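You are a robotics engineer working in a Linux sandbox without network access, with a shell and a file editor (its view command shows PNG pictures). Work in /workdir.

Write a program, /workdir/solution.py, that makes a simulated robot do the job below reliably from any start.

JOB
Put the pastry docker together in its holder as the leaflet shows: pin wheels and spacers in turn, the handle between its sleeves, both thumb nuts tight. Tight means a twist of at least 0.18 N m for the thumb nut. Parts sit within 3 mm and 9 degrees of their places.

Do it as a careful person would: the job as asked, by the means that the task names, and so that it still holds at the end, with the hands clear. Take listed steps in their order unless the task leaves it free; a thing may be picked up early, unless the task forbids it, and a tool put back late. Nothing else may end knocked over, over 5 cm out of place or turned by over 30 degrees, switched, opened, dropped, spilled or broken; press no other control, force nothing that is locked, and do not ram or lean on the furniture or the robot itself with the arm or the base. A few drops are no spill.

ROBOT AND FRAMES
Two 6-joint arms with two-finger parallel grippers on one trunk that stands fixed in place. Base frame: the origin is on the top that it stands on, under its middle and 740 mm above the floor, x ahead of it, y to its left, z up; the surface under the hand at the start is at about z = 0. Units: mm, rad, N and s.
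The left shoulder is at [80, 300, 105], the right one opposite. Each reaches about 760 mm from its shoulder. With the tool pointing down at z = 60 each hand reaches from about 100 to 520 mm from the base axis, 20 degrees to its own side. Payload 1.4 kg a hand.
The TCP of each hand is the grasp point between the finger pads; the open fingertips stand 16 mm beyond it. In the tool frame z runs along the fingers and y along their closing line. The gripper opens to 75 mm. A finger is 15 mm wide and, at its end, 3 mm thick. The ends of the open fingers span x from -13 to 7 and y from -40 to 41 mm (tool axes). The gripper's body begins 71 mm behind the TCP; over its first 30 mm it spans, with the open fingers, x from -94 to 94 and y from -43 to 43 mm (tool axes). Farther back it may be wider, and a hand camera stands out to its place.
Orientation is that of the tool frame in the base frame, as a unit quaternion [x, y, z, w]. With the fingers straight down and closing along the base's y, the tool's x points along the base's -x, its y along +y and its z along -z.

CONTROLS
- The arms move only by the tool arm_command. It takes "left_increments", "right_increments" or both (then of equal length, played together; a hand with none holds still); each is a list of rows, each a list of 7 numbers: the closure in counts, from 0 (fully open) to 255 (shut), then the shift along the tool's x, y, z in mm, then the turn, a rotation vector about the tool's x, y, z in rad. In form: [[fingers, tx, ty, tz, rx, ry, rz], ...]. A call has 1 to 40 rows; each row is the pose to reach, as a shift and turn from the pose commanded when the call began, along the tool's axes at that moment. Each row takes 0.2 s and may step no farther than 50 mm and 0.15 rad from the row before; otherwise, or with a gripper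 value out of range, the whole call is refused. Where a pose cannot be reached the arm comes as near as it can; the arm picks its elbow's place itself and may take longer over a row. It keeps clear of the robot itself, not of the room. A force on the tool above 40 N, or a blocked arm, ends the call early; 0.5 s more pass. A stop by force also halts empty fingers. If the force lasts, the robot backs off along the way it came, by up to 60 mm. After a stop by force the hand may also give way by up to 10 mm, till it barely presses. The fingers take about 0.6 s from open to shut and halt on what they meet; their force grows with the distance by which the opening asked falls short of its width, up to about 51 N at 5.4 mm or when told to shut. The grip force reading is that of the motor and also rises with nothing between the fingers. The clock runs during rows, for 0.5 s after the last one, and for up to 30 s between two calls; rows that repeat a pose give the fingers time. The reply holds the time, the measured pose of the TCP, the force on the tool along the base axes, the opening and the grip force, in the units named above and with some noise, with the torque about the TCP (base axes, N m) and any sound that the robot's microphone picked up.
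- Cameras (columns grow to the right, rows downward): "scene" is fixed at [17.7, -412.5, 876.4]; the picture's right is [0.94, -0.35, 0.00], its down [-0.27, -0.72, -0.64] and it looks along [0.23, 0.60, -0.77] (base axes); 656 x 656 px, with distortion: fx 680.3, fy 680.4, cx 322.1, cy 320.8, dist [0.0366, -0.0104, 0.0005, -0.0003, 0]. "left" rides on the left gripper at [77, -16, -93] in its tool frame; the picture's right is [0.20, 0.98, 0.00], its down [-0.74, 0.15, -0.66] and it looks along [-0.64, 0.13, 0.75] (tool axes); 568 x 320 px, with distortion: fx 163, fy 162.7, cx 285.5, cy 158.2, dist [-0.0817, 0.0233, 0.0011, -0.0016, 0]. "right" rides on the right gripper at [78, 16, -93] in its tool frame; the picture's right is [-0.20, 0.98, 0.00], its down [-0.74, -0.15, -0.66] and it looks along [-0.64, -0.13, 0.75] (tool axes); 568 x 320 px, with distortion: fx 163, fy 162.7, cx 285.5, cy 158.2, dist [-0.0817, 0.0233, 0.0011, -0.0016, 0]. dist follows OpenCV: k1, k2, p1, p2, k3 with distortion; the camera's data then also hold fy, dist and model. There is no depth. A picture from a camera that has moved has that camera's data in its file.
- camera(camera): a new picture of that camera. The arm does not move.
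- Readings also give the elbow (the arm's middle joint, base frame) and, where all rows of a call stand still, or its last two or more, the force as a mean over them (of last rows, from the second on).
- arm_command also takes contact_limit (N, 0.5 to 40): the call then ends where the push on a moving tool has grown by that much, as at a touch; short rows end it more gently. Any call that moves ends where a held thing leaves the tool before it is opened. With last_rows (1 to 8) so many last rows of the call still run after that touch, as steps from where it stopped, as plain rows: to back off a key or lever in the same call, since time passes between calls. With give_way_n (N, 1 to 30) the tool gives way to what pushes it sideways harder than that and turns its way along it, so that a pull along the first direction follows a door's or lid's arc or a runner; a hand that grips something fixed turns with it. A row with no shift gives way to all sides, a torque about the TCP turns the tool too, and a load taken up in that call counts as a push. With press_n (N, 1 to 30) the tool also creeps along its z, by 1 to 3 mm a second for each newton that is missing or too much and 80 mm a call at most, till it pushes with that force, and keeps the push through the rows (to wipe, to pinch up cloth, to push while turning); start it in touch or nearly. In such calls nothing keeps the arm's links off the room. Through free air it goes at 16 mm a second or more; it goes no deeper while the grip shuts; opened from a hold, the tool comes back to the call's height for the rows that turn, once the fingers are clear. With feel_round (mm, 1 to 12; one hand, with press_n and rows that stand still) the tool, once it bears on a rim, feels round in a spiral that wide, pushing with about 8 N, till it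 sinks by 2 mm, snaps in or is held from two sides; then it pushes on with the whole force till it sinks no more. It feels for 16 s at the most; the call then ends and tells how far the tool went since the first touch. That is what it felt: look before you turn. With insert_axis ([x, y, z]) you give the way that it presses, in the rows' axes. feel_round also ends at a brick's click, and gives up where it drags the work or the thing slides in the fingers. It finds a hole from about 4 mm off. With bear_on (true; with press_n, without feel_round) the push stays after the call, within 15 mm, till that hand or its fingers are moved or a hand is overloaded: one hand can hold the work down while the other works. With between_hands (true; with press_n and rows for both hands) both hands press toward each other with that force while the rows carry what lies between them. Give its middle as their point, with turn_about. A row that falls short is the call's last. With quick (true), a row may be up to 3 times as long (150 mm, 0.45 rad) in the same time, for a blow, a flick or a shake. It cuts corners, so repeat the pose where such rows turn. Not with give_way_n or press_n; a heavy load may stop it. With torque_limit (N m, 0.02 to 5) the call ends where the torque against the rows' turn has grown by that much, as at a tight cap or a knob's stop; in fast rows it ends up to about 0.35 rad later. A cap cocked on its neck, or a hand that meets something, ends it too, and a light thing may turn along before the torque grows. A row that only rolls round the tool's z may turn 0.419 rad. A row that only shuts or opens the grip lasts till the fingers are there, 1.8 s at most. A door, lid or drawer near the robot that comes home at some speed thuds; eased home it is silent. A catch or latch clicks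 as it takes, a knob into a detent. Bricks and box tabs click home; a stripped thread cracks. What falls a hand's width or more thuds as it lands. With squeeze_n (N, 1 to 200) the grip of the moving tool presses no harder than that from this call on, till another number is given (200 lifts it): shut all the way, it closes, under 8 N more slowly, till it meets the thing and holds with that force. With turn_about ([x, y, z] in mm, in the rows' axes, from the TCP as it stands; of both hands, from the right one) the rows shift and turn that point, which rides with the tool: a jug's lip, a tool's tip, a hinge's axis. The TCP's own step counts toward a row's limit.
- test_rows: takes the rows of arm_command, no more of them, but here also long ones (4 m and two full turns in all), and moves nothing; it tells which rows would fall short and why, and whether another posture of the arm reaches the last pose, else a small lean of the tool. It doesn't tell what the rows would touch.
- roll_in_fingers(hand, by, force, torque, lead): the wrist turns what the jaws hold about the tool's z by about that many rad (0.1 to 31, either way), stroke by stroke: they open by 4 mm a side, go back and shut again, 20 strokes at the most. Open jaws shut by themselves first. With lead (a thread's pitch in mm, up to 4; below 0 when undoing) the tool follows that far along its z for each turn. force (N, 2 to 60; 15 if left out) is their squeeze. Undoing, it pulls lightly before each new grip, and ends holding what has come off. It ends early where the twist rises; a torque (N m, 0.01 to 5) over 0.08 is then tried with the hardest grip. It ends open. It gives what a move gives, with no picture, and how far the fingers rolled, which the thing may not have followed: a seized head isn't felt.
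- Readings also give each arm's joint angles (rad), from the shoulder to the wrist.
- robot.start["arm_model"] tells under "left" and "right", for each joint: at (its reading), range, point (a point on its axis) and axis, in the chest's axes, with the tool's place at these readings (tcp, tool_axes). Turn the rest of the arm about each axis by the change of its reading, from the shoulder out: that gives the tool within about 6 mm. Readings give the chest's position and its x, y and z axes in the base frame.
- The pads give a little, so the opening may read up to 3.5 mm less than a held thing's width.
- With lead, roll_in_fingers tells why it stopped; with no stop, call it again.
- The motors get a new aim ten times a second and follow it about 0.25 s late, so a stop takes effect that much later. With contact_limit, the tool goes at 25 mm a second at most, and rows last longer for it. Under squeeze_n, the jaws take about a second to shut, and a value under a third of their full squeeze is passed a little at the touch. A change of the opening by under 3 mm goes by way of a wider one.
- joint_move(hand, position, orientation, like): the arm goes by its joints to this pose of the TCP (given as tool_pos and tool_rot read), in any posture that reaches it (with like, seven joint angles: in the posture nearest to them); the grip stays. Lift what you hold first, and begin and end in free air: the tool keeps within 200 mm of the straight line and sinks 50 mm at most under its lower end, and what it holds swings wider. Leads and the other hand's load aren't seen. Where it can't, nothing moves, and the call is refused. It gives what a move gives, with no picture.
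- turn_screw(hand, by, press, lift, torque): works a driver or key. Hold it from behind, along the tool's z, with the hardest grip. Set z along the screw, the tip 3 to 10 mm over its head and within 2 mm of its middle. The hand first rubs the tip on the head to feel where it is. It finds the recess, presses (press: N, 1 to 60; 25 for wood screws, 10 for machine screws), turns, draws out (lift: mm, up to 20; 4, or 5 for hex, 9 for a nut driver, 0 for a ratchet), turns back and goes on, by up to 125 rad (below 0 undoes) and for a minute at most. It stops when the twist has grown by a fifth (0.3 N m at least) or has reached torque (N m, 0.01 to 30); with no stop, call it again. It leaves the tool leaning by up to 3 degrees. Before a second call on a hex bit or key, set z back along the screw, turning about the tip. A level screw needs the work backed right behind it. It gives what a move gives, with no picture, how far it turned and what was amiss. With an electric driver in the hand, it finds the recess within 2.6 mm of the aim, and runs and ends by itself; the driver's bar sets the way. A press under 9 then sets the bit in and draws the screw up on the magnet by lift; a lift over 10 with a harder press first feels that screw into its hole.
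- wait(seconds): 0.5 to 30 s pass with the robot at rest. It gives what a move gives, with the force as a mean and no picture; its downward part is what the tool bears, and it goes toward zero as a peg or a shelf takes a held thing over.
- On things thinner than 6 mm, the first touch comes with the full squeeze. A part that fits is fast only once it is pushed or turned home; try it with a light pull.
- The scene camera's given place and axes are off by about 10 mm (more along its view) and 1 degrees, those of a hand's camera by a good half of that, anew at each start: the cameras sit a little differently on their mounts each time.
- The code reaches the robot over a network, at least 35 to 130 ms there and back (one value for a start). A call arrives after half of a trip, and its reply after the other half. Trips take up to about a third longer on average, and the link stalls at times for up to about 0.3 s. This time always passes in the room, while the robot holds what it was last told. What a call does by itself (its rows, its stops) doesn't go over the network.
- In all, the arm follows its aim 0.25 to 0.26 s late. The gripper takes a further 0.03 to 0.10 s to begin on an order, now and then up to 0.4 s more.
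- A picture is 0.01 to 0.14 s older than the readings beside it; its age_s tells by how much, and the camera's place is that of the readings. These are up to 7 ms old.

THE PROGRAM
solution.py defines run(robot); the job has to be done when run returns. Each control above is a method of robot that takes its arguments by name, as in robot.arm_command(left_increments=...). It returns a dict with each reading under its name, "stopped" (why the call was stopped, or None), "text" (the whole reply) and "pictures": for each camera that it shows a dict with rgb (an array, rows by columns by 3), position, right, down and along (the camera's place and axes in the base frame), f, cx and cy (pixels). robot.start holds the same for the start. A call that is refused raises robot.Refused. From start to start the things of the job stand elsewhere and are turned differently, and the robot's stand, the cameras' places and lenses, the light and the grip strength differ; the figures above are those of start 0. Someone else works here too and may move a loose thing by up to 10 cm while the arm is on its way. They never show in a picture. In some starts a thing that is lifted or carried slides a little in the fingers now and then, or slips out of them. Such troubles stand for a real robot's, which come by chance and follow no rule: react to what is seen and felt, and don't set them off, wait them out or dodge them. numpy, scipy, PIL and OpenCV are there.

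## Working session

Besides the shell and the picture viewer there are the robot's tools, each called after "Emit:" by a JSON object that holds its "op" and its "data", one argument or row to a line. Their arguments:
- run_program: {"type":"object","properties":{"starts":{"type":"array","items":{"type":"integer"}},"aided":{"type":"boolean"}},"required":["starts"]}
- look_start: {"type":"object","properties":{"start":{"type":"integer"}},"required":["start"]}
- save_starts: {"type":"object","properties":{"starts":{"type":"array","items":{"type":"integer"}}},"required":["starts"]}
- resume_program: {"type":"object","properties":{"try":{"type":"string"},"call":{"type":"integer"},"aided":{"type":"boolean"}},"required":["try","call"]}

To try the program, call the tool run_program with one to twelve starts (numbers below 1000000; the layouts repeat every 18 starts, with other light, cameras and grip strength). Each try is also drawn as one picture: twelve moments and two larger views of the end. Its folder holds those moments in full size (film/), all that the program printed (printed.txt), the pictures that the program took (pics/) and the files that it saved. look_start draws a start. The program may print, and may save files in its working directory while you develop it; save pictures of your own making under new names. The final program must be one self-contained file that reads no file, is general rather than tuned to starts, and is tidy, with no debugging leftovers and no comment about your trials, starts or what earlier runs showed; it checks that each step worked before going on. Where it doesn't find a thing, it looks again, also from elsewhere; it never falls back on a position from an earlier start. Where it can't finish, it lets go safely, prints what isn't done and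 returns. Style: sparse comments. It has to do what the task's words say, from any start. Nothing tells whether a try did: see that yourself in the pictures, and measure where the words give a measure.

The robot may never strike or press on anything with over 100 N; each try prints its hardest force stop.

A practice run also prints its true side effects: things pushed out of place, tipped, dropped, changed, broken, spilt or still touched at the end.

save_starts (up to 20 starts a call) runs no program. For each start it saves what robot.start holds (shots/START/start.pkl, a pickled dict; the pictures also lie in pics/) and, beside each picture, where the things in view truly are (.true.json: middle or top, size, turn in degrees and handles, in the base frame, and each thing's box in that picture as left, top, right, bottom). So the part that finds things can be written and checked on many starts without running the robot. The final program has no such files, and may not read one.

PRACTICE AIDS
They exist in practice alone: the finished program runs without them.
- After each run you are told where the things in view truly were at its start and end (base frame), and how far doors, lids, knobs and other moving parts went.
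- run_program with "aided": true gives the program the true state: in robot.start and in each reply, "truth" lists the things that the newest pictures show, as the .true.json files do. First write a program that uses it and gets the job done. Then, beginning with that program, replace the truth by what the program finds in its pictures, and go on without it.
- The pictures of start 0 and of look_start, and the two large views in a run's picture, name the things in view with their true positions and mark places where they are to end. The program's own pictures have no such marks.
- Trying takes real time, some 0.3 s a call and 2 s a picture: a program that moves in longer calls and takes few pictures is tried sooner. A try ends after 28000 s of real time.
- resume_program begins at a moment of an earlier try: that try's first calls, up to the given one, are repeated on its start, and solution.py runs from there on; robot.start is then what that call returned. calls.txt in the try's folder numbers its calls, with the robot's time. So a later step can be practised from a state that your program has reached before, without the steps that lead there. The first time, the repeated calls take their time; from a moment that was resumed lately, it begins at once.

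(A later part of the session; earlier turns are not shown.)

Emit:
{"op": "run_program", "data": {
  "starts": [12,1]
}}

```text
start 12: the program ran to its end; ended at 1202 s after 794 calls; force stops 0; side effects: none; picture: runs/025_start12/film.png
truly, at the start (base frame, mm): docker frame middle [437.0, -329.0, 24.0], turned -180.0 degrees; pin wheel middle [263.0, 105.0, 7.0], turned 105.0 degrees; spacer ring middle [152.0, 52.0, 6.0], turned 36.0 degrees; pin wheel middle [263.0, 195.0, 7.0], turned 113.0 degrees; spacer ring middle [212.0, -23.0, 6.0], turned -69.0 degrees; pin wheel middle [183.0, 323.0, 7.0], turned 122.0 degrees; spacer ring middle [122.0, 122.0, 6.0], turned 68.0 degrees; pin wheel middle [378.0, 257.0, 7.0], turned 82.0 degrees; spacer ring middle [452.0, 134.0, 6.0], turned 170.0 degrees; pin wheel middle [361.0, 157.0, 7.0], turned -180.0 degrees; long sleeve middle [379.0, -50.0, 24.0], turned 80.0 degrees; long sleeve middle [460.0, -166.0, 24.0], turned 17.0 degrees; docker handle middle [281.0, -251.0, 12.0], turned 95.0 degrees; cheek plate middle [372.0, 32.0, 16.0], turned -110.0 degrees; thumb nut middle [450.0, -94.0, 7.0], turned 72.0 degrees; thumb nut middle [328.0, -75.0, 7.0], turned 128.0 degrees
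truly, at the end (base frame, mm): docker frame middle [281.0, -30.0, 86.0], turned -91.0 degrees; pin wheel middle [282.0, -3.0, 36.0], turned 100.0 degrees; pin wheel middle [282.0, -2.0, 113.0], turned 98.0 degrees; spacer ring middle [282.0, -2.0, 126.0], turned -70.0 degrees; pin wheel middle [282.0, -2.0, 139.0], turned -13.0 degrees; spacer ring middle [282.0, -2.0, 100.0], turned 62.0 degrees; pin wheel middle [282.0, -2.0, 88.0], turned 17.0 degrees; pin wheel middle [282.0, -2.0, 62.0], turned -169.0 degrees; long sleeve middle [280.0, -58.0, 124.0], turned 90.0 degrees; long sleeve middle [281.0, -58.0, 51.0], turned 5.0 degrees; docker handle middle [279.0, -117.0, 85.0], turned -91.0 degrees; cheek plate middle [281.0, -30.0, 151.0], turned -91.0 degrees; thumb nut middle [282.0, -2.0, 161.0], turned -17.0 degrees; thumb nut middle [281.0, -58.0, 161.0], turned 53.0 degrees; cube tin middle [241.0, -500.0, 28.0], turned -93.0 degrees; cube tin middle [341.0, -500.0, 28.0], turned -88.0 degrees
done 16 [794 1202s] cpu 116 heard []
[641 964s] SETBACK the nut is gone from its place < pick<mount<work<run<run<run<<module><_run_code<_run_module

start 1: the program ran to its end; ended at 635 s after 442 calls; force stops 0; side effects: none; picture: runs/025_start1/film.png
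truly, at the start (base frame, mm): docker frame middle [328.0, -9.0, 24.0], turned -161.0 degrees; pin wheel middle [170.0, 414.0, 7.0], turned 74.0 degrees; spacer ring middle [149.0, 240.0, 6.0], turned 79.0 degrees; pin wheel middle [116.0, 559.0, 7.0], turned 140.0 degrees; spacer ring middle [391.0, 267.0, 6.0], turned 27.0 degrees; pin wheel middle [219.0, 640.0, 7.0], turned 109.0 degrees; spacer ring middle [248.0, 437.0, 6.0], turned -106.0 degrees; pin wheel middle [209.0, 558.0, 7.0], turned -179.0 degrees; spacer ring middle [369.0, 475.0, 6.0], turned -102.0 degrees; pin wheel middle [346.0, 555.0, 7.0], turned 82.0 degrees; long sleeve middle [259.0, 163.0, 24.0], turned 127.0 degrees; long sleeve middle [436.0, 216.0, 24.0], turned -137.0 degrees; docker handle middle [119.0, 45.0, 12.0], turned -59.0 degrees; cheek plate middle [324.0, 399.0, 16.0], turned -77.0 degrees; thumb nut middle [289.0, 298.0, 7.0], turned 69.0 degrees; thumb nut middle [378.0, 208.0, 7.0], turned 64.0 degrees
truly, at the end (base frame, mm): docker frame middle [231.0, 320.0, 86.0], turned -90.0 degrees; pin wheel middle [170.0, 414.0, 7.0], turned 74.0 degrees; spacer ring middle [149.0, 240.0, 6.0], turned 79.0 degrees; pin wheel middle [231.0, 348.0, 36.0], turned 68.0 degrees; pin wheel middle [230.0, 349.0, 114.0], turned 79.0 degrees; long sleeve middle [289.0, 187.0, 24.0], turned 127.0 degrees; long sleeve middle [436.0, 216.0, 24.0], turned -137.0 degrees; docker handle middle [119.0, 45.0, 12.0], turned -59.0 degrees; cheek plate middle [324.0, 399.0, 16.0], turned -77.0 degrees; thumb nut middle [332.0, 279.0, 7.0], turned 80.0 degrees; thumb nut middle [378.0, 208.0, 7.0], turned 64.0 degrees; cube tin middle [191.0, -245.0, 28.0], turned -86.0 degrees; cube tin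 middle [291.0, -245.0, 28.0], turned -95.0 degrees; cocoa dough coil middle [326.0, -395.0, 22.0], turned -130.0 degrees; cube tin middle [191.0, -150.0, 28.0], turned -93.0 degrees; cube tin middle [291.0, -150.0, 28.0], turned -88.0 degrees
Stopped: the hand did not get to its place.
Not fitted: spacer, wheel, sleeve, handle, sleeve, plate, nut, nut
done 8 [442 635s] cpu 107 heard []
[405 586s] SETBACK the hand did not get to its place < settle<pick<mount<work<run<run<run<<module><_run_code<_
[412 593s] SETBACK the hand did not get to its place < settle<pick<mount<work<run<run<run<<module><_run_code<_
[419 601s] SETBACK the hand did not get to its place < settle<pick<mount<work<run<run<run<<module><_run_code<_
[426 608s] SETBACK the hand did not get to its place < settle<pick<mount<work<run<run<run<<module><_run_code<_
[433 616s] SETBACK the hand did not get to its place < settle<pick<mount<work<run<run<run<<module><_run_code<_
[440 624s] SETBACK the hand did not get to its place < settle<pick<mount<work<run<run<run<<module><_run_code<_
```

```bash
cd /workdir; cut -c1-170 runs/025_start12/trace.txt | awk 'NR<=60 || NR>135' | head -230
```

```text
[80 103s] survey [] [-490.  450.] ho85 fr56 pl99 ha94 wh90 wh87 wh85 wh84 wh81 sp97 sp97 sp96 sp96 sl87 sl79 nu90 nu84 bo0 ra0
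[81 137s] pick nut [326.3 -68.9   7. ] right tilt 16
[84 146s]   look r[39, 14, 6, -31, -10, -47] fix [ 0.4  0.2 -0.3] n11 
[84 146s]   refind nut True 0.82 [ 0.1  0.  -0. ]
[94 158s]   picked w24.2
[94 158s] set_down nut [ 215. -135.    0.]
[97 161s]   look r[46, -14, 33, -30, -11, -51] fix [-0.4 -0.5 -0.3] n11 load nut 0.63 d[-2.1  0.2  1.5] [ 0. -0. -0.] w24.2
[99 164s]   press [-0.2 -0.9 -0.7] F [-1.  -0.3 -0.2]
[101 167s] === step 0 frame
[101 167s] pick frame [ 440.9 -321.    24. ] right tilt 33
[104 173s]   look r[-11, 22, -4, -9, 32, 98] fix [ 0.8 -1.4  1.7] n9 
[104 173s]   refind frame True 0.60 [ 0. -0. -0.]
[111 181s]   picked w9.5
[114 188s]   look r[78, -2, 51, -67, -52, 109] fix [ 0.4 -0.9 -0. ] n14 load frame 0.69 d[ 0.2 -0.5  1.1] [0. 0. 0.] w9.5
[120 195s]   press [  0.7   2.2 -15.9] F [-1.8  2.  -2.9]
[120 195s]   inserted 12.4 stroke 0
[121 196s]   home True [ 1.4  2.3 -2. ] want 1.5
[125 200s]   look r[87, 0, 47, -53, -57, 91] fix [ 1.3 -0.8  0.4] n15 
[125 200s]   confirm frame 0.80
[125 200s] === step 1 wheel
[125 200s] pick wheel [257.9 109.2   7. ] right tilt 24
[128 209s]   look r[62, 27, -8, -41, 2, -1] fix [0.6 0.3 0.9] n11  frame [ 0.7 -0.1  0.2] [ 3.5 -0.5  0.7]
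[128 209s]   refind wheel True 0.83 [ 0.1 -0.  -0. ]
[138 220s]   picked w49.1
[141 224s]   look r[53, 7, -7, -25, 1, 3] fix [ 0.3  0.  -0.3] n11 load wheel 0.70 d[-1.8 -0.2  1.1] [-1.  1.  3.] w49.1 frame [ 0.3  0.3 -0.1] [ 2.6 -0.1 -0.2]
[144 229s]   press [-0.3 -0.5 -9.6] F [1.4 0.9 3. ]
[144 229s]   inserted 6.9 stroke 0
[146 232s]   home True [ -0.8   0.8 110.6] want 118.0
[147 233s]   lowered [-0.8  1.  64.2]
[151 238s]   look r[53, 6, -7, -26, 1, 2] fix [ 0.2  1.  -0.6] n13  frame [ 0.8  0.1 -0.1] [ 1.3  0.1 -0.3]
[151 238s]   confirm wheel 0.87
[151 238s] === step 2 spacer
[151 238s] pick spacer [148.1  53.9   6. ] right tilt 24
[154 243s]   look r[74, 7, 17, -48, 0, -5] fix [ 0.4 -0.7 -0.5] n11  frame [ 0.2  0.2 -0. ] [ 0.1  0.1 -0. ]
[154 243s]   refind spacer True 0.62 [ 0.   0.1 -0. ]
[162 253s]   picked w20.4
[165 258s]   look r[51, 11, -13, -20, 10, 17] fix [ 0.1  0.7 -0.4] n11 load spacer 0.62 d[-2.1  0.1  0.9] [-1.  0. -0.] w20.4 frame [ 0.1  0.4 -0. ] [0.3 0.2 0.2]
[171 265s]   press [-0.8 -0.  -8. ] F [1.8 2.  1.7]
[171 265s]   inserted 4.4 stroke 0
[174 270s]   home True [ 0.1  1.5 95.2] want 104.0
[175 272s]   lowered [ 0.6  0.6 39.9]
[179 276s]   look r[50, 10, -12, -20, 10, 18] fix [ 0.4 -0.3 -0.2] n12  frame [ 0.3  0.2 -0.1] [0.2 0.1 0.5]
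[179 276s]   confirm spacer 0.89
[179 276s] === step 3 wheel
[179 276s] pick wheel [354.  163.6   7.1] left tilt 24
[183 285s]   look l[-26, -1, 24, -50, 0, 6] fix [-0.7 -0.7  0.5] n10  frame [0.2 0.2 0.1] [ 0.4  0.1 -0.2]
[183 285s]   refind wheel True 0.84 [-0.   0.1 -0. ]
[187 292s]   picked w52.9
[190 296s]   look l[-57, 12, -15, -18, 14, 43] fix [0.5 0.4 0.6] n12 load wheel 0.69 d[-0.2  0.1  1. ] [ 1. -0. -0.] w52.9 frame [0.1 0.1 0. ] [ 0.  -0.   0.5]
[194 302s]   press [-0.8  0.5 -8.4] F [ 4.1 -4.6  3.4]
[194 302s]   inserted 5.3 stroke 0
[198 309s]   home False [ 0.7  0.3 92.8] want 92.0
[202 313s]   look l[-58, 12, -16, -18, 15, 44] fix [ 1.3 -0.5  0.2] n12  frame [ 0.1  0.1 -0.1] [ 0.  -0.1  0.7]
[202 313s]   confirm wheel 0.79
[202 313s] === step 4 spacer
[202 313s] pick spacer [445.3 142.3   6. ] left tilt 24
[205 318s]   look l[-23, 20, 1, -46, 0, 8] fix [0.1 0.  0.5] n6 
[205 318s]   refind spacer True 0.94 [-0.   0.1 -0. ]
[215 328s]   picked w20.4
[218 333s]   look l[-57, 12, -16, -17, 14, 42] fix [0.6 0.3 0.5] n11 load spacer 0.65 d[-0.4  0.3  0.9] [ 0.  2. -0.] w20.4 frame [ 0.2  0.1 -0. ] [ 0.2 -0.1  0.9]
[393 589s]   lowered [ 8.7  7.5 35.7]
[397 593s]   look r[47, -14, 14, -38, 0, -6] fix [ 0.1  0.1 -0.7] n6  frame [-0.2  0.1 -0.1] [ 0.   0.  -0.5]
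[397 593s]   confirm sleeve 0.66
[397 593s] === step 11 handle
[397 593s] pick handle [ 283.  -246.1   12.2] right tilt 20
[400 600s]   look r[13, -7, 29, -18, -20, -104] fix [ 1.1  0.8 -0.4] n2 
[400 600s]   refind handle True 0.95 [-0.  -0.1 -0. ]
[408 609s]   picked w22.2
[412 619s]   look r[37, 1, -3, -9, 16, 45] fix [ 0.8 -0.3 -0.7] n5 load handle 0.87 d[ 1.9  0.6 -1.6] [0. 0. 0.] w22.0 frame [ 0.1  0.3 -0. ] [-0.   0.  -0.1]
[417 625s]   press [-0.1 -0.2 -6.4] F [2.  0.7 0.6]
[417 625s]   inserted 3.4 stroke 0
[420 630s]   home True [ 0.4  0.9 57.2] want 70.0
[421 632s]   lowered [-0.3  0.7  3.9]
[425 636s]   look r[38, 2, -5, -8, 16, 45] fix [ 0.6  0.1 -0.8] n7  frame [-0.1  0.9  0. ] [ 0.5 -0.   0.9]
[425 636s]   confirm handle 0.00
[425 636s] === step 12 sleeve
[425 636s] pick sleeve [376.2 -43.2  24. ] left tilt 24
[429 647s]   look l[-46, 32, -21, -35, -14, -24] fix [ 0.6 -0.9  0.9] n6  frame [ 0.2 -0.1  0.1] [-0.   0.  -0.9]
[429 647s]   refind sleeve True 0.68 [ 0.  -0.1 -0. ]
[437 656s]   picked w20.3
[440 660s]   look l[-57, 23, -33, -16, -10, -14] fix [ 0.6 -0.7  1.2] n5 load sleeve 0.58 d[ 0.7  0.8 -0.8] [ 0. -1.  0.] w20.3 frame [ 0.1 -0.8 -0. ] [-0.9 -0.1  0.5]
[446 668s]   press [-0.1  0.3 -9.6] F [ 5.  -5.8  4.1]
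[446 668s]   inserted 7.1 stroke 0
[448 670s]   home True [-0.8 -1.1 39.3] want 46.0
[449 672s]   lowered [-0.1  0.1  4.5]
[453 676s]   look l[-56, 24, -35, -14, -11, -13] fix [ 1.1 -1.   0.5] n6  frame [-0.1  0.7  0. ] [-0.  -0.2  0.2]
[453 676s]   confirm sleeve 0.62
[453 676s] === step 13 plate
[453 676s] pick plate [368.4  38.8  15.5] left tilt 32
[456 681s]   look l[-33, 24, -7, -27, -33, -72] fix [0.8 0.6 0.3] n6  frame [ 0.3 -0.2  0.1] [-0.1 -0.  -0.9]
[456 681s]   refind plate True 0.79 [-0.  0.  0.]
[465 691s]   picked w29.5
[468 696s]   look l[-51, 10, -11, -27, -23, -32] fix [ 0.6 -0.2 -0.1] n5 load plate 0.83 d[ 2.7  0.2 -1.6] [ 0. -0.  0.] w29.2 frame [-0.5  0.2 -0.1] [-0.3 -0.2 -0.2]
[474 703s]   press [ -0.5  -0.4 -11.9] F [ 1.4 -1.8  0.3]
[474 703s]   inserted 9.2 stroke 0
[475 704s]   home True [-1.6 -0.8 -0.8] want 1.5
[479 708s]   look l[-51, 11, -12, -28, -22, -32] fix [ 0.4 -0.8  0.1] n5  frame [-0.1  0.2 -0. ] [-0.3 -0.  -0.1]
[479 708s]   confirm plate 0.83
[479 708s] === step 14 nut
[479 708s] pick nut [448.5 -85.4   7. ] left tilt 32
[482 713s]   look l[-46, 42, -32, -45, -1, 5] fix [2.  0.3 0.8] n2 
[482 713s]   refind nut True 0.78 [ 0. -0. -0.]
[489 722s]   picked w24.7
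[492 728s]   look l[-61, 11, -14, -17, 25, 59] fix [ 0.6  0.3 -0. ] n4 load nut 0.59 d[-2.3 -0.1 -1.2] [ 0.  1. -0.] w24.7 frame [-0.3  0.2 -0.1] [ 0.4 -0.1 -0. ]
[498 735s]   press [ 0.  -0.1 -3.5] F [ 1.3 -3.4  5.4]
[499 738s]   swing -105/-105 dz -0.7 T 0.09 w24.7 
[503 745s]   look l[-63, 10, -12, -18, 27, 61] fix [ 1.2 -0.7  0.3] n4 load nut 0.63 d[-0.3  0.1  0.5] [0. 0. 0.] w24.6 frame [-0.1  0.5  0. ] [1.  0.2 0.4]
[509 752s]   press [-0.2  0.1 -6.5] F [ 1.1 -1.9  5.8]
[510 756s]   swing -105/-105 dz -2.2 T 0.04 w24.6 
[510 756s]   inserted 5.0 stroke 105
[516 765s]   swing -104/-105 dz -0.2 T 0.11 w24.7 
[522 775s]   swing -105/-105 dz 0.3 T 0.13 w25.3 
[528 784s]   swing -104/-105 dz 0.6 T 0.08 w24.9 
[533 794s]   swing -104/-105 dz -0.1 T 0.02 w24.8 
[538 802s]   swing -105/-105 dz 0.5 T 0.08 w24.5 
[544 812s]   swing -105/-105 dz 0.4 T 0.05 w25.3 
[549 820s]   swing -104/-105 dz 0.2 T 0.06 w24.4 
[555 830s]   swing -104/-105 dz -0.3 T 0.07 w25.4 
[561 839s]   swing -104/-105 dz -0.7 T 0.04 w24.8 
[566 847s]   swing -104/-105 dz -0.1 T 0.08 w25.2 
[572 856s]   swing -105/-105 dz -0.1 T 0.08 w25.0 
[578 865s]   swing -104/-105 dz 0.1 T 0.06 w25.1 
[584 874s]   swing -104/-105 dz 0.1 T 0.08 w24.5 
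[590 884s]   swing -104/-105 dz 0.9 T 0.06 w24.9 
[594 892s]   swing -104/-105 dz 0.3 T 0.11 w24.5 
[599 901s]   swing -104/-105 dz 0.8 T 0.12 w24.9 
[605 910s]   swing -105/-105 dz 0.1 T 0.10 w25.1 
[610 919s]   swing -104/-105 dz -0.1 T 0.10 w24.7 
[616 928s]   swing -104/-105 dz -1.0 T 0.12 w25.2 
[622 937s]   swing -105/-105 dz 0.7 T 0.07 w24.7 
[627 946s]   swing -91/-105 dz -1.0 T -0.02 w25.0 stopped in row 13 (left hand): the torqu
[629 949s]   swing -93/-94 dz -0.3 T 0.22 w24.8 
[630 950s]   swing -96/-97 dz -0.7 T 0.35 w24.8 
[631 950s]   swing -100/-100 dz -0.6 T 0.43 w24.8 
[632 951s]   swing -103/-103 dz -0.8 T 0.46 w24.8 
[633 952s]   swing -106/-106 dz 0.1 T 0.47 w24.8 
[637 955s]   look l[-46, 9, -10, -21, -31, -53] fix [-0.1 -0.3  0. ] n4  frame [-0.4 -0.4 -0.1] [ 0.3 -0.1 -0.2]
[637 955s]   confirm nut 0.72
[637 955s] === step 15 nut
[637 955s] pick nut [ 215.  -134.9    7. ] right tilt 32
[641 964s]   look r[57, -24, 43, -37, -26, -58] fix [-0.5  0.3 -0.4] n5  frame [-1.7 -0.3  0.1] [ 1.4 -0.5 -1. ]
[641 964s]   refind nut False 0.02 [0. 0. 0.]
[641 964s] SETBACK the nut is gone from its place < pick<mount<work<run<run<run<<module><_run_code<_run_module_as_main
[643 967s] SEARCH nut [ 215.1 -135.     7. ]
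[646 971s]   look r[36, -19, 28, -14, 0, -1] fix [-0.6  0.  -0.2] n2 
[649 975s]   look r[70, -16, 20, -20, 0, 0] fix [-0.3 -0.2 -0.1] n2  frame [-0.   0.3  0. ] [-0.1  0.   0. ]
[649 975s] FOUND nut [142.9 -96.9   7. ] [0. 0. 1.] 0.93
[649 975s] pick nut [142.9 -96.9   7. ] right tilt 24
[652 979s]   look r[67, -26, 44, -41, -3, -12] fix [-0.4 -0.3 -0.3] n4  frame [-0.2  0.3  0.1] [-0.1 -0.   0. ]
[652 979s]   refind nut True 0.74 [-0. -0. -0.]
[661 989s]   picked w24.2
[664 994s]   look r[42, 8, -11, -8, 22, 56] fix [0.2 0.1 0.2] n3 load nut 0.58 d[-4.3  0.3  4.7] [ 2. -1.  0.] w24.2 frame [-0.2  0.1  0. ] [-0.3 -0.  -1.1]
[670 1001s]   press [-0.6  0.2 -6.4] F [3.2 3.3 3.9]
[671 1004s]   swing -105/-105 dz -5.9 T 0.05 w24.2 
[671 1004s]   inserted 9.0 stroke 105
[677 1013s]   swing -105/-105 dz -1.3 T 0.07 w24.9 
[682 1022s]   swing -105/-105 dz -0.0 T 0.04 w24.6 
[687 1030s]   swing -104/-105 dz -0.6 T 0.08 w24.7 
[693 1040s]   swing -105/-105 dz -1.0 T 0.06 w24.3 
[698 1048s]   swing -104/-105 dz -0.5 T -0.01 w25.0 
[704 1058s]   swing -104/-105 dz -0.2 T 0.07 w24.3 
[710 1067s]   swing -104/-105 dz -0.5 T 0.07 w25.2 
[716 1077s]   swing -104/-105 dz 0.5 T 0.07 w24.6 
[721 1085s]   swing -105/-105 dz -0.2 T 0.07 w25.1 
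[726 1094s]   swing -105/-105 dz -0.1 T 0.09 w24.6 
[731 1102s]   swing -105/-105 dz -0.8 T 0.06 w25.1 
[737 1111s]   swing -105/-105 dz -0.1 T 0.10 w24.4 
[743 1120s]   swing -105/-105 dz 0.1 T 0.06 w24.9 
[748 1129s]   swing -105/-105 dz -0.3 T 0.09 w24.3 
[752 1136s]   swing -104/-105 dz -0.0 T 0.04 w24.9 
[757 1145s]   swing -105/-105 dz 0.4 T 0.11 w24.4 
[762 1153s]   swing -104/-105 dz -0.4 T 0.10 w24.8 
[768 1162s]   swing -105/-105 dz -0.5 T 0.08 w24.7 
[773 1171s]   swing -105/-105 dz 0.6 T 0.08 w24.7 
[778 1179s]   swing -104/-105 dz 0.1 T 0.10 w24.3 
[784 1189s]   swing -86/-105 dz -0.1 T -0.07 w24.3 stopped in row 13 (right hand): the torq
[786 1191s]   swing -88/-89 dz -0.0 T 0.11 w24.0 
[787 1192s]   swing -90/-92 dz -0.7 T 0.40 w24.0 
[788 1193s]   swing -94/-95 dz -0.4 T 0.45 w24.0 
[789 1194s]   swing -97/-98 dz -0.1 T 0.59 w24.0 
[793 1197s]   look r[50, 5, -9, -13, -14, -47] fix [ 0.3  0.3 -0.5] n4  frame [-0.8 -0.1 -0. ] [ 0.2  0.  -0.8]
[793 1197s]   confirm nut 0.58
```

View /workdir/runs/025_start12/film.png

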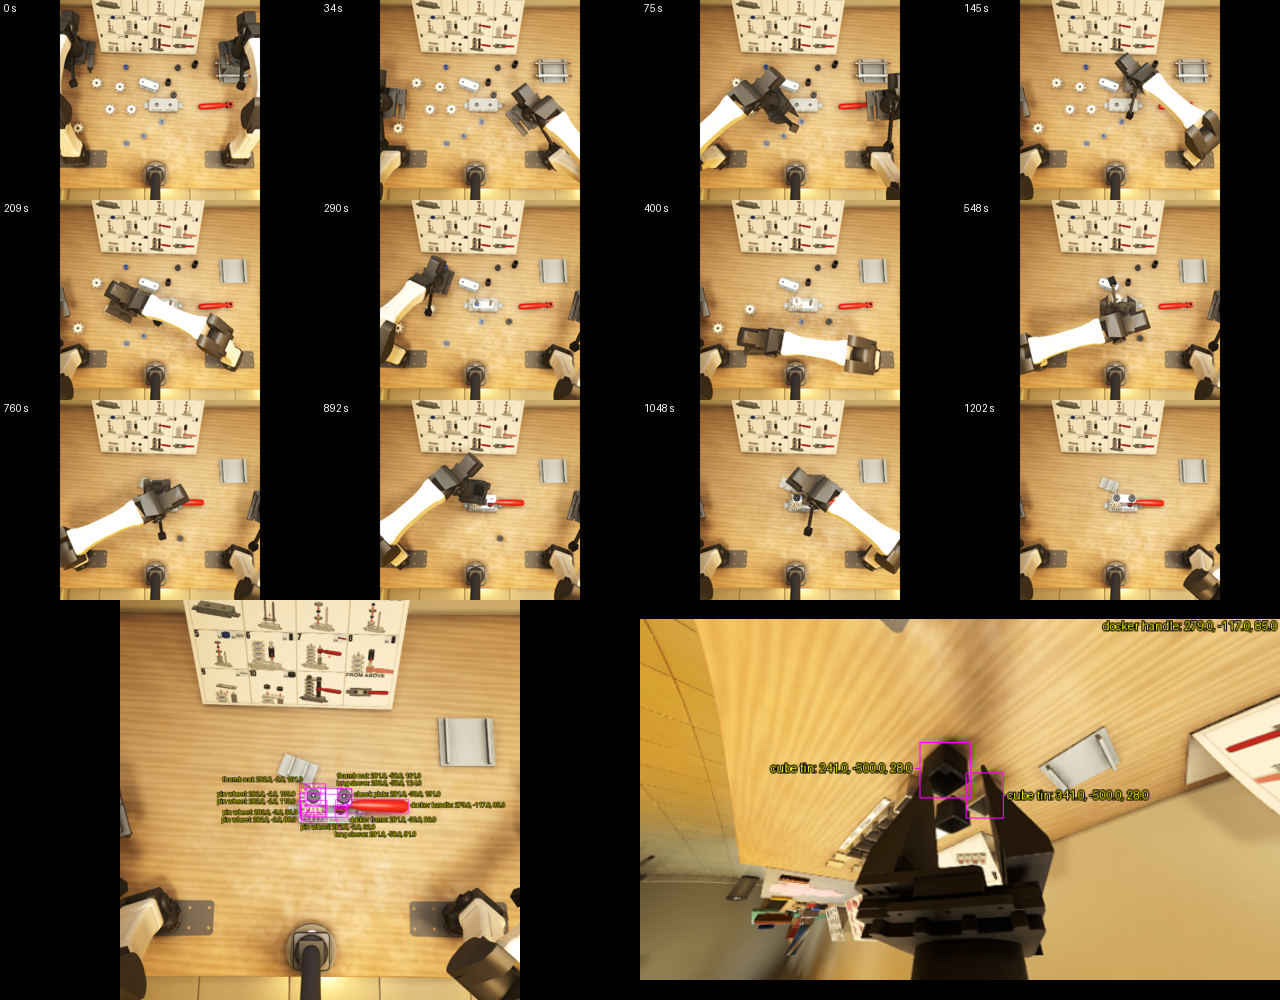

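```bash
cd /workdir; wc -l src/*.py dev/*.py | tail -50; cat build.sh; cat src/a_*.py src/b_*.py
```

```text
    10 dev/e3.py
    18 dev/e4.py
    20 dev/e5.py
    30 dev/e6.py
    14 dev/e7.py
    32 dev/e8.py
    11 dev/e9.py
     6 dev/ed.py
    19 dev/fing0.py
    16 dev/fing1.py
    49 dev/harness.py
    32 dev/kin0.py
     8 dev/lay.py
    25 dev/mont.py
    31 dev/off.py
    16 dev/ortho0.py
    31 dev/p1.py
    18 dev/p2.py
    25 dev/p3.py
    22 dev/p4.py
    57 dev/probe_lib.py
     8 dev/r1.py
     8 dev/r2.py
  1784 dev/sol.py
    13 dev/t1.py
    11 dev/t10.py
    24 dev/t11.py
    15 dev/t12.py
    12 dev/t13.py
    20 dev/t14.py
    12 dev/t15.py
    11 dev/t16.py
    16 dev/t17.py
    35 dev/t18.py
    13 dev/t19.py
    12 dev/t2.py
    25 dev/t20.py
    24 dev/t21.py
     6 dev/t22.py
    11 dev/t23.py
    11 dev/t3.py
     8 dev/t4.py
    23 dev/t5.py
     8 dev/t6.py
    15 dev/t7.py
    14 dev/t8.py
    11 dev/t9.py
    47 dev/tracing.py
   107 dev/vis0.py
  5145 total
#!/bin/bash
# usage: build.sh [final | tail.py]   -> dev/sol.py always; solution.py = sources (+ harness + trace + tail)
cd /workdir; cat src/[a-z]_*.py > dev/sol.py
if [ "$1" = final ]; then cp dev/sol.py solution.py; elif [ -n "$1" ]; then cat dev/sol.py dev/harness.py dev/tracing.py $1 > solution.py; fi
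"""Puts the pastry docker together in its holder. Lengths are in mm, poses are 4x4 matrices."""
import copy
import functools
import itertools

import cv2
import numpy as np
from scipy.linalg import block_diag
from scipy.spatial import ConvexHull
from scipy.spatial.transform import Rotation

X, Y, Z = range(3)
DEG = np.pi / 180
DOWN = np.diag([-1.0, 1, -1, 1])
inv = np.linalg.inv
norm = np.linalg.norm


class Setback(Exception):
    """A step that did not work and may be tried again."""


# Geometry

def shift(x=0.0, y=0.0, z=0.0):
    offset = np.stack(np.broadcast_arrays(x, y, z), -1)
    pose = np.zeros(offset.shape[:-1] + (4, 4)) + np.eye(4)
    pose[..., :3, 3] = offset
    return pose


def spin(axis, angle):
    pose = np.zeros(np.shape(angle) + (4, 4)) + np.eye(4)
    i, j = (axis + 1) % 3, (axis + 2) % 3
    pose[..., i, i] = pose[..., j, j] = np.cos(angle)
    pose[..., j, i] = np.sin(angle)
    pose[..., i, j] = -pose[..., j, i]
    return pose


def twist(motion):
    motion = np.asarray(motion, float)
    pose = shift(*motion.T[:3])
    pose[..., :3, :3] = Rotation.from_rotvec(motion[..., 3:]).as_matrix()
    return pose


def untwist(pose):
    turn = Rotation.from_matrix(pose[..., :3, :3]).as_rotvec()
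    return np.concatenate([pose[..., :3, 3], turn], -1)


def apply(pose, points):
    points = np.asarray(points, float)
    origin = pose[..., :3, 3] if points.ndim == 1 else pose[..., None, :3, 3]
    return points @ np.swapaxes(pose[..., :3, :3], -1, -2) + origin


def adjoint(pose):
    turn = pose[:3, :3]
    return np.block([[turn, np.cross(pose[:3, 3], turn.T).T], [np.zeros((3, 3)), turn]])


def heading(pose):
    return np.arctan2(pose[1, 0], pose[0, 0])


def apart(one, other):
    return norm(one[:2, 3] - other[:2, 3])


def grid(*axes):
    return np.array(list(itertools.product(*axes)), float).T


def block(x, y, top, radius=0.0, length=0.0, width=0.0, yaw=0.0, slope=0.0):
    """An obstacle on the table: a rectangle grown by radius that leans along its length by slope."""
    return [x, y, top, radius, length / 2, width / 2, yaw, slope]


def block_round(points, radius=0.0):
    (x, y), (length, width), angle = cv2.minAreaRect(points[:, :2].astype(np.float32))
    return block(x, y, points[:, Z].max() + radius, radius, length, width, angle * DEG)


def clearance(balls, radii, blocks):
    """The least gap between each set of balls and the blocks."""
    gap = np.full(balls.shape[:-1], 60, np.float32)
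    bx, by, bz = np.moveaxis(balls.astype(np.float32), -1, 0)
    ceiling = bz - radii - 60
    for x, y, top, radius, length, width, yaw, slope in blocks:
        near = ceiling < top
        dx, dy, z = bx[near] - x, by[near] - y, bz[near]
        along = np.abs(dx * np.cos(yaw) + dy * np.sin(yaw) - slope * z) - length
        across = np.abs(dy * np.cos(yaw) - dx * np.sin(yaw)) - width
        side = np.hypot(np.maximum(along, 0), np.maximum(across, 0))
        side += np.minimum(np.maximum(along, across), 0) - radius
        distance = np.hypot(np.maximum(side, 0), np.maximum(z - top, 0))
        distance += np.minimum(np.maximum(side, z - top), 0)
        gap[near] = np.minimum(gap[near], distance - np.broadcast_to(radii, near.shape)[near])
    return gap.min(-1)


# The arms

class Chain:
    """An arm's kinematics. A posture is six joint angles, zero with the tool straight down."""

    AXES = (Z, Y, Y, Y, X, Z)
    REST = np.array([0, 0, 1, 1, 1, 0]) * np.pi / 2

    def __init__(self, model, chest):
        joints = np.flatnonzero(norm(model["axis"], axis=1))
        moved, points, signs = shift(*chest), [], []
        for joint, rest, rest_axis in zip(joints, self.REST, self.AXES):
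            point, axis = np.array(model["point"][joint]), np.array(model["axis"][joint])
            points.append(apply(moved, point))
            signs.append(np.sign(moved[rest_axis, :3] @ axis))
            turn = twist(np.r_[0, 0, 0, axis * (rest - model["at"][joint])])
            moved = moved @ shift(*point) @ turn @ shift(*-point)
        points[4] = points[5] = np.array([points[5][X], points[5][Y], points[4][Z]])
        self.base = points[0]
        self.links = np.diff(points, axis=0, prepend=0)
        self.links[1:, Y] = 0
        self.flange = shift(*(apply(moved, model["tcp"]) - points[5])) @ DOWN
        self.joints, self.signs = joints, np.array(signs)
        self.low, self.high = np.sort(self.posture(np.transpose(model["range"])), 0)

    def posture(self, readings):
        return (readings[..., self.joints] - self.REST) * self.signs

    def frames(self, posture):
        frame, frames = np.eye(4), []
        for joint, axis in enumerate(self.AXES):
            frame = frame @ shift(*self.links[joint]) @ spin(axis, posture[..., joint])
            frames.append(frame)
        return frames

    def tool(self, posture):
        return self.frames(posture)[-1] @ self.flange

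    def solve(self, tool):
        """The elbow-up posture for each tool pose, NaN where it is too far."""
        wrist = tool @ inv(self.flange)
        x, y, z = np.moveaxis(wrist[..., :3, 3] - self.base, -1, 0)
        swing = np.arctan2(y, x)
        turn = spin(Z, -swing) @ wrist
        pitch = np.arctan2(turn[..., 0, 2], turn[..., 2, 2])
        lean = -np.arcsin(np.clip(turn[..., 1, 2], -1, 1))
        roll = np.arctan2(turn[..., 1, 0], turn[..., 1, 1])
        rise, upper, fore, drop = self.links[1:5, Z] + 1j * self.links[1:5, X]
        span = z + 1j * np.hypot(x, y) - rise - drop * np.exp(1j * pitch)
        cosine = (abs(span) ** 2 - abs(upper) ** 2 - abs(fore) ** 2) / (2 * abs(upper * fore))
        elbow = np.arccos(np.where(abs(cosine) < 1, cosine, np.nan)) - np.angle(fore / upper)
        shoulder = np.angle(span) - np.angle(upper + fore * np.exp(1j * elbow))
        return np.stack([swing, shoulder, elbow, pitch - shoulder - elbow, lean, roll], -1)

    def stance(self, swing, reach, height, tilt, lean=0, roll=0):
        """The posture with the wrist at this place about the base; angles in degrees."""
        wrist = shift(*self.base[:2]) @ spin(Z, swing * DEG) @ shift(reach, 0, height)
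        turn = spin(Y, -tilt * DEG) @ spin(X, lean * DEG) @ spin(Z, roll * DEG)
        return self.solve(wrist @ turn @ self.flange)

    def margin(self, posture):
        gap = np.minimum(posture - self.low, self.high - posture).min(-1)
        return np.nan_to_num(gap, nan=-1)


def hand_balls(opening, camera):
    """Balls (x, y, z, radius) in the tool frame that fill the fingers, the palm and the camera."""
    balls = []
    for z, radius, back in ((13.5, 2, 3), (5, 2.5, -4), (-5, 3.2, -13), (-16, 5, -22),
                            (-29, 7.5, -33), (-43, 10, -50), (-57, 13, -74)):
        for x in np.linspace(back, 7 - radius, int((7 - back) / (5 + radius)) + 1):
            balls += [[x, side * (opening / 2 + radius), z, radius] for side in (-1, 1)]
    balls += [[x, y, -75, 11] for x, y in grid(np.linspace(-84, -4, 6), range(-34, 35, 17)).T]
    balls += [[-44, 0, z, 32] for z in (-105, -140)]
    balls += [[*point, 9] for point in np.linspace([0, 0, -112], camera, 5)[:-1]]
    return np.array(balls + [[*(camera + [5, 0, -6]), 21]])


class Link:
    """The robot and its newest readings."""

    def __init__(self, robot):
        self.robot, self.reply = robot, robot.start

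    def call(self, control, **arguments):
        try:
            reply = getattr(self.robot, control)(**arguments)
        except self.robot.Refused as refusal:
            raise Setback(f"{control} was refused: {refusal}") from refusal
        if control != "camera":
            self.reply = reply
        return reply


class Arm:
    """Moves one arm in true coordinates, by way of its calibration."""

    def __init__(self, link, side):
        self.link, self.side = link, side
        model = link.reply["arm_model"][side]
        self.chain = Chain(model, link.reply["chest position"])
        self.outward = np.sign(self.chain.base[Y])
        start = self.chain.tool(self.chain.posture(np.array(model["at"])))
        self.drawn_mount = inv(start) @ camera_pose(link.reply["pictures"][side])
        self.errors = np.zeros(17)
        self.local = np.eye(4)
        self.closure = 0
        self.load = None
        self.rest = self.posture

    def reading(self, name):
        return np.array(self.link.reply[f"{self.side}_{name}"])

    @property
    def posture(self):
        return self.chain.posture(self.reading("joint angles"))

    @property
    def read_pose(self):
        return self.chain.tool(self.posture)

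    @property
    def opening(self):
        return float(self.reading("grip_width"))

    @property
    def mount(self):
        return self.drawn_mount @ twist(self.errors[11:])

    @property
    def stand(self):
        base = shift(*self.chain.base)
        return base @ twist(np.r_[self.errors[6:11], 0]) @ inv(base)

    def tool(self, posture=None):
        posture = self.posture if posture is None else posture
        return self.local @ self.stand @ self.chain.tool(posture + self.errors[:6])

    def solve(self, tool):
        return self.chain.solve(inv(self.local @ self.stand) @ tool) - self.errors[:6]

    def camera(self, posture):
        """The camera's pose, and how each calibration error moves it, in its own axes."""
        stand = self.stand
        frames = [stand @ frame for frame in self.chain.frames(posture + self.errors[:6])]
        pose = frames[-1] @ self.chain.flange @ self.mount
        back = inv(pose)
        joints = [adjoint(back @ frame)[:, 3 + axis] for frame, axis in zip(frames, Chain.AXES)]
        footing = adjoint(back @ stand @ shift(*self.chain.base))[:, :5]
        return pose, np.hstack([np.transpose(joints), footing, np.eye(6)])

    def gap(self, postures, blocks, opening, load=None):
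        """The room that arm, hand and load have at each posture; negative if out of range."""
        usable = self.chain.margin(postures) > 0.02
        gaps = np.full(usable.shape, -50.0)
        frames = self.chain.frames(postures[usable] + self.errors[:6])
        frames = [self.local @ self.stand @ frame for frame in frames]
        hand = hand_balls(opening, self.drawn_mount[:3, 3])
        hand = hand if load is None else np.vstack([hand, load])
        balls = apply(frames[5] @ self.chain.flange, hand[:, :3])
        upper = apply(frames[1], np.outer([0, 0.25, 0.5, 0.75], self.chain.links[2]))
        fore = apply(frames[2], np.outer(np.linspace(0, 1, 6), self.chain.links[3]))
        wrist = apply(frames[4], [[0, 0, 0], [55, 0, 0]])
        own = norm(balls[:, :, None] - upper[:, None], axis=-1) - hand[:, 3, None] - 50
        gaps[usable] = np.min([
            clearance(balls, hand[:, 3], blocks + [block(*self.chain.base[:2], 130, 55)]),
            clearance(np.hstack([fore, wrist]), 42, blocks),
            own.min((1, 2), initial=60)], 0)
        return gaps

    def blocks(self, posture):
        """The arm as an obstacle to the other."""
        joints = np.array([frame[:3, 3] for frame in self.chain.frames(posture)])
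        tool = self.tool(posture)
        return ([block_round(joints[[0, 2]], 55), block_round(joints[2:], 55),
                 block_round(apply(tool, self.drawn_mount[None, :3, 3]), 27)]
                + [block_round(apply(tool, body)) for body in hand_bodies(30)])

    def steps(self, start, goal, length=35, angle=0.125):
        """Postures along the straight way in joint space, without the start."""
        tools = self.chain.tool(np.linspace(start, goal, 9))
        motion = untwist(inv(tools[:-1]) @ tools[1:]) * 8
        count = max(norm(motion[:, :3], axis=1).max() / length,
                    norm(motion[:, 3:], axis=1).max() / angle)
        return np.linspace(start, goal, int(count) + 2)[1:]

    def route(self, goal, blocks, opening):
        """Corner postures of a free way to the goal."""
        start = self.posture
        load = None if self.load is None else self.load.balls
        ends = self.gap(np.array([start, goal]), blocks, opening, load)

        def free(one, other):
            way = self.steps(one, other, 9, 0.07)
            spare = [end - 1.5 + np.abs(way - posture).max(1) * 25
                     for end, posture in zip(ends, (start, goal))]
            return np.all(self.gap(way, blocks, opening, load) > np.minimum(14, np.min(spare, 0)))

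        if free(start, goal):
            return [goal]
        random = np.random.default_rng(0)
        vias = start + (goal - start) * random.uniform(-0.1, 1.1, (600, 1))
        vias += random.normal([0, -0.2, 0, 0, 0, 0], [0.25, 0.3, 0.3, 0.3, 0.25, 0.4], (600, 6))
        vias = vias[self.gap(vias, blocks, opening, load) > 20]
        heads, tails = [], []
        for via in sorted(vias, key=lambda via: norm(via - start) + norm(via - goal))[:120]:
            head, tail = free(start, via), free(via, goal)
            if head and tail:
                return [via, goal]
            heads += [via] * int(head)
            tails += [via] * int(tail)
        for head, tail in itertools.product(heads[:15], tails[:15]):
            if free(head, tail):
                return [head, tail, goal]
        raise Setback("no free way")

    def command(self, motions, **options):
        rows = [[self.closure, *motion] for motion in np.asarray(motions, float).tolist()]
        return self.link.call("arm_command", **{f"{self.side}_increments": rows}, **options)["stopped"]

    def follow(self, postures, **options):
        if np.isnan(postures).any():
            raise Setback("out of reach")
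        for first in range(0, len(postures), 24):
            tools = self.chain.tool(np.array(postures[first:first + 24]))
            stopped = self.command(untwist(inv(self.read_pose) @ tools), **options)
            if stopped:
                return stopped
        return None

    def travel(self, goal, blocks, opening=None):
        way = [self.posture]
        for corner in self.route(goal, blocks, max(self.opening, opening or 0)):
            way += [*self.steps(way[-1], corner), corner]
        if opening is not None:
            self.closure = closure(opening)
        stopped = self.follow(way[1:])
        self.local = np.eye(4)
        if stopped or np.abs(self.posture - goal).max() > 0.12:
            raise Setback(f"the arm was held up: {stopped}")

    def slide(self, goal, stride=16, **options):
        start = self.tool()
        motion = untwist(inv(start) @ goal)
        count = int(max(norm(motion[:3]) / stride, norm(motion[3:]) / 0.1)) + 1
        shares = np.minimum(np.arange(1, count + 2) / count, 1)
        stopped = self.follow(self.solve(start @ twist(np.outer(shares, motion))), **options)
        if stopped:
            raise Setback(f"the hand was held up: {stopped}")

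    def settle(self, goal, tolerance=0.5, tries=4):
        """Takes out what the soft joints leave of a move."""
        for _ in range(tries):
            miss = untwist(inv(self.tool()) @ goal)
            if norm(miss[:3]) < tolerance and norm(miss[3:]) < 0.012:
                return
            if norm(miss[:3]) > 15 or norm(miss[3:]) > 0.14 or self.command([0.75 * miss]):
                raise Setback("the hand did not get to its place")

    def swing(self, axis, home, angle, step=8 * DEG, **options):
        """Turns the hand about the axis's z till it is at this angle from the pose home."""
        now = untwist(self.tool() @ inv(home))[5]
        angles = np.linspace(now, angle, int(abs(angle - now) / step) + 2)[1:]
        return self.follow(self.solve(axis @ spin(Z, angles) @ inv(axis) @ home), **options)

    def set_fingers(self, opening, **options):
        self.closure = closure(opening)
        self.command(np.zeros((1, 6)), **options)

    @property
    def down(self):
        return (-self.tool()[Z, :3]).tolist()

    def press(self, force, rows):
        """Creeps straight down till the hand bears with this force or the rows are over."""
        stopped = self.command(np.zeros((rows, 6)), press_n=force, insert_axis=self.down)
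        if stopped:
            raise Setback(f"the press was stopped: {stopped}")


def closure(opening):
    return int(np.clip((75 - opening) * 3.4, 0, 255))


def camera_pose(picture):
    axes = np.transpose([picture["right"], picture["down"], picture["along"]])
    return twist(np.r_[picture["position"], Rotation.from_matrix(axes).as_rotvec()])
```

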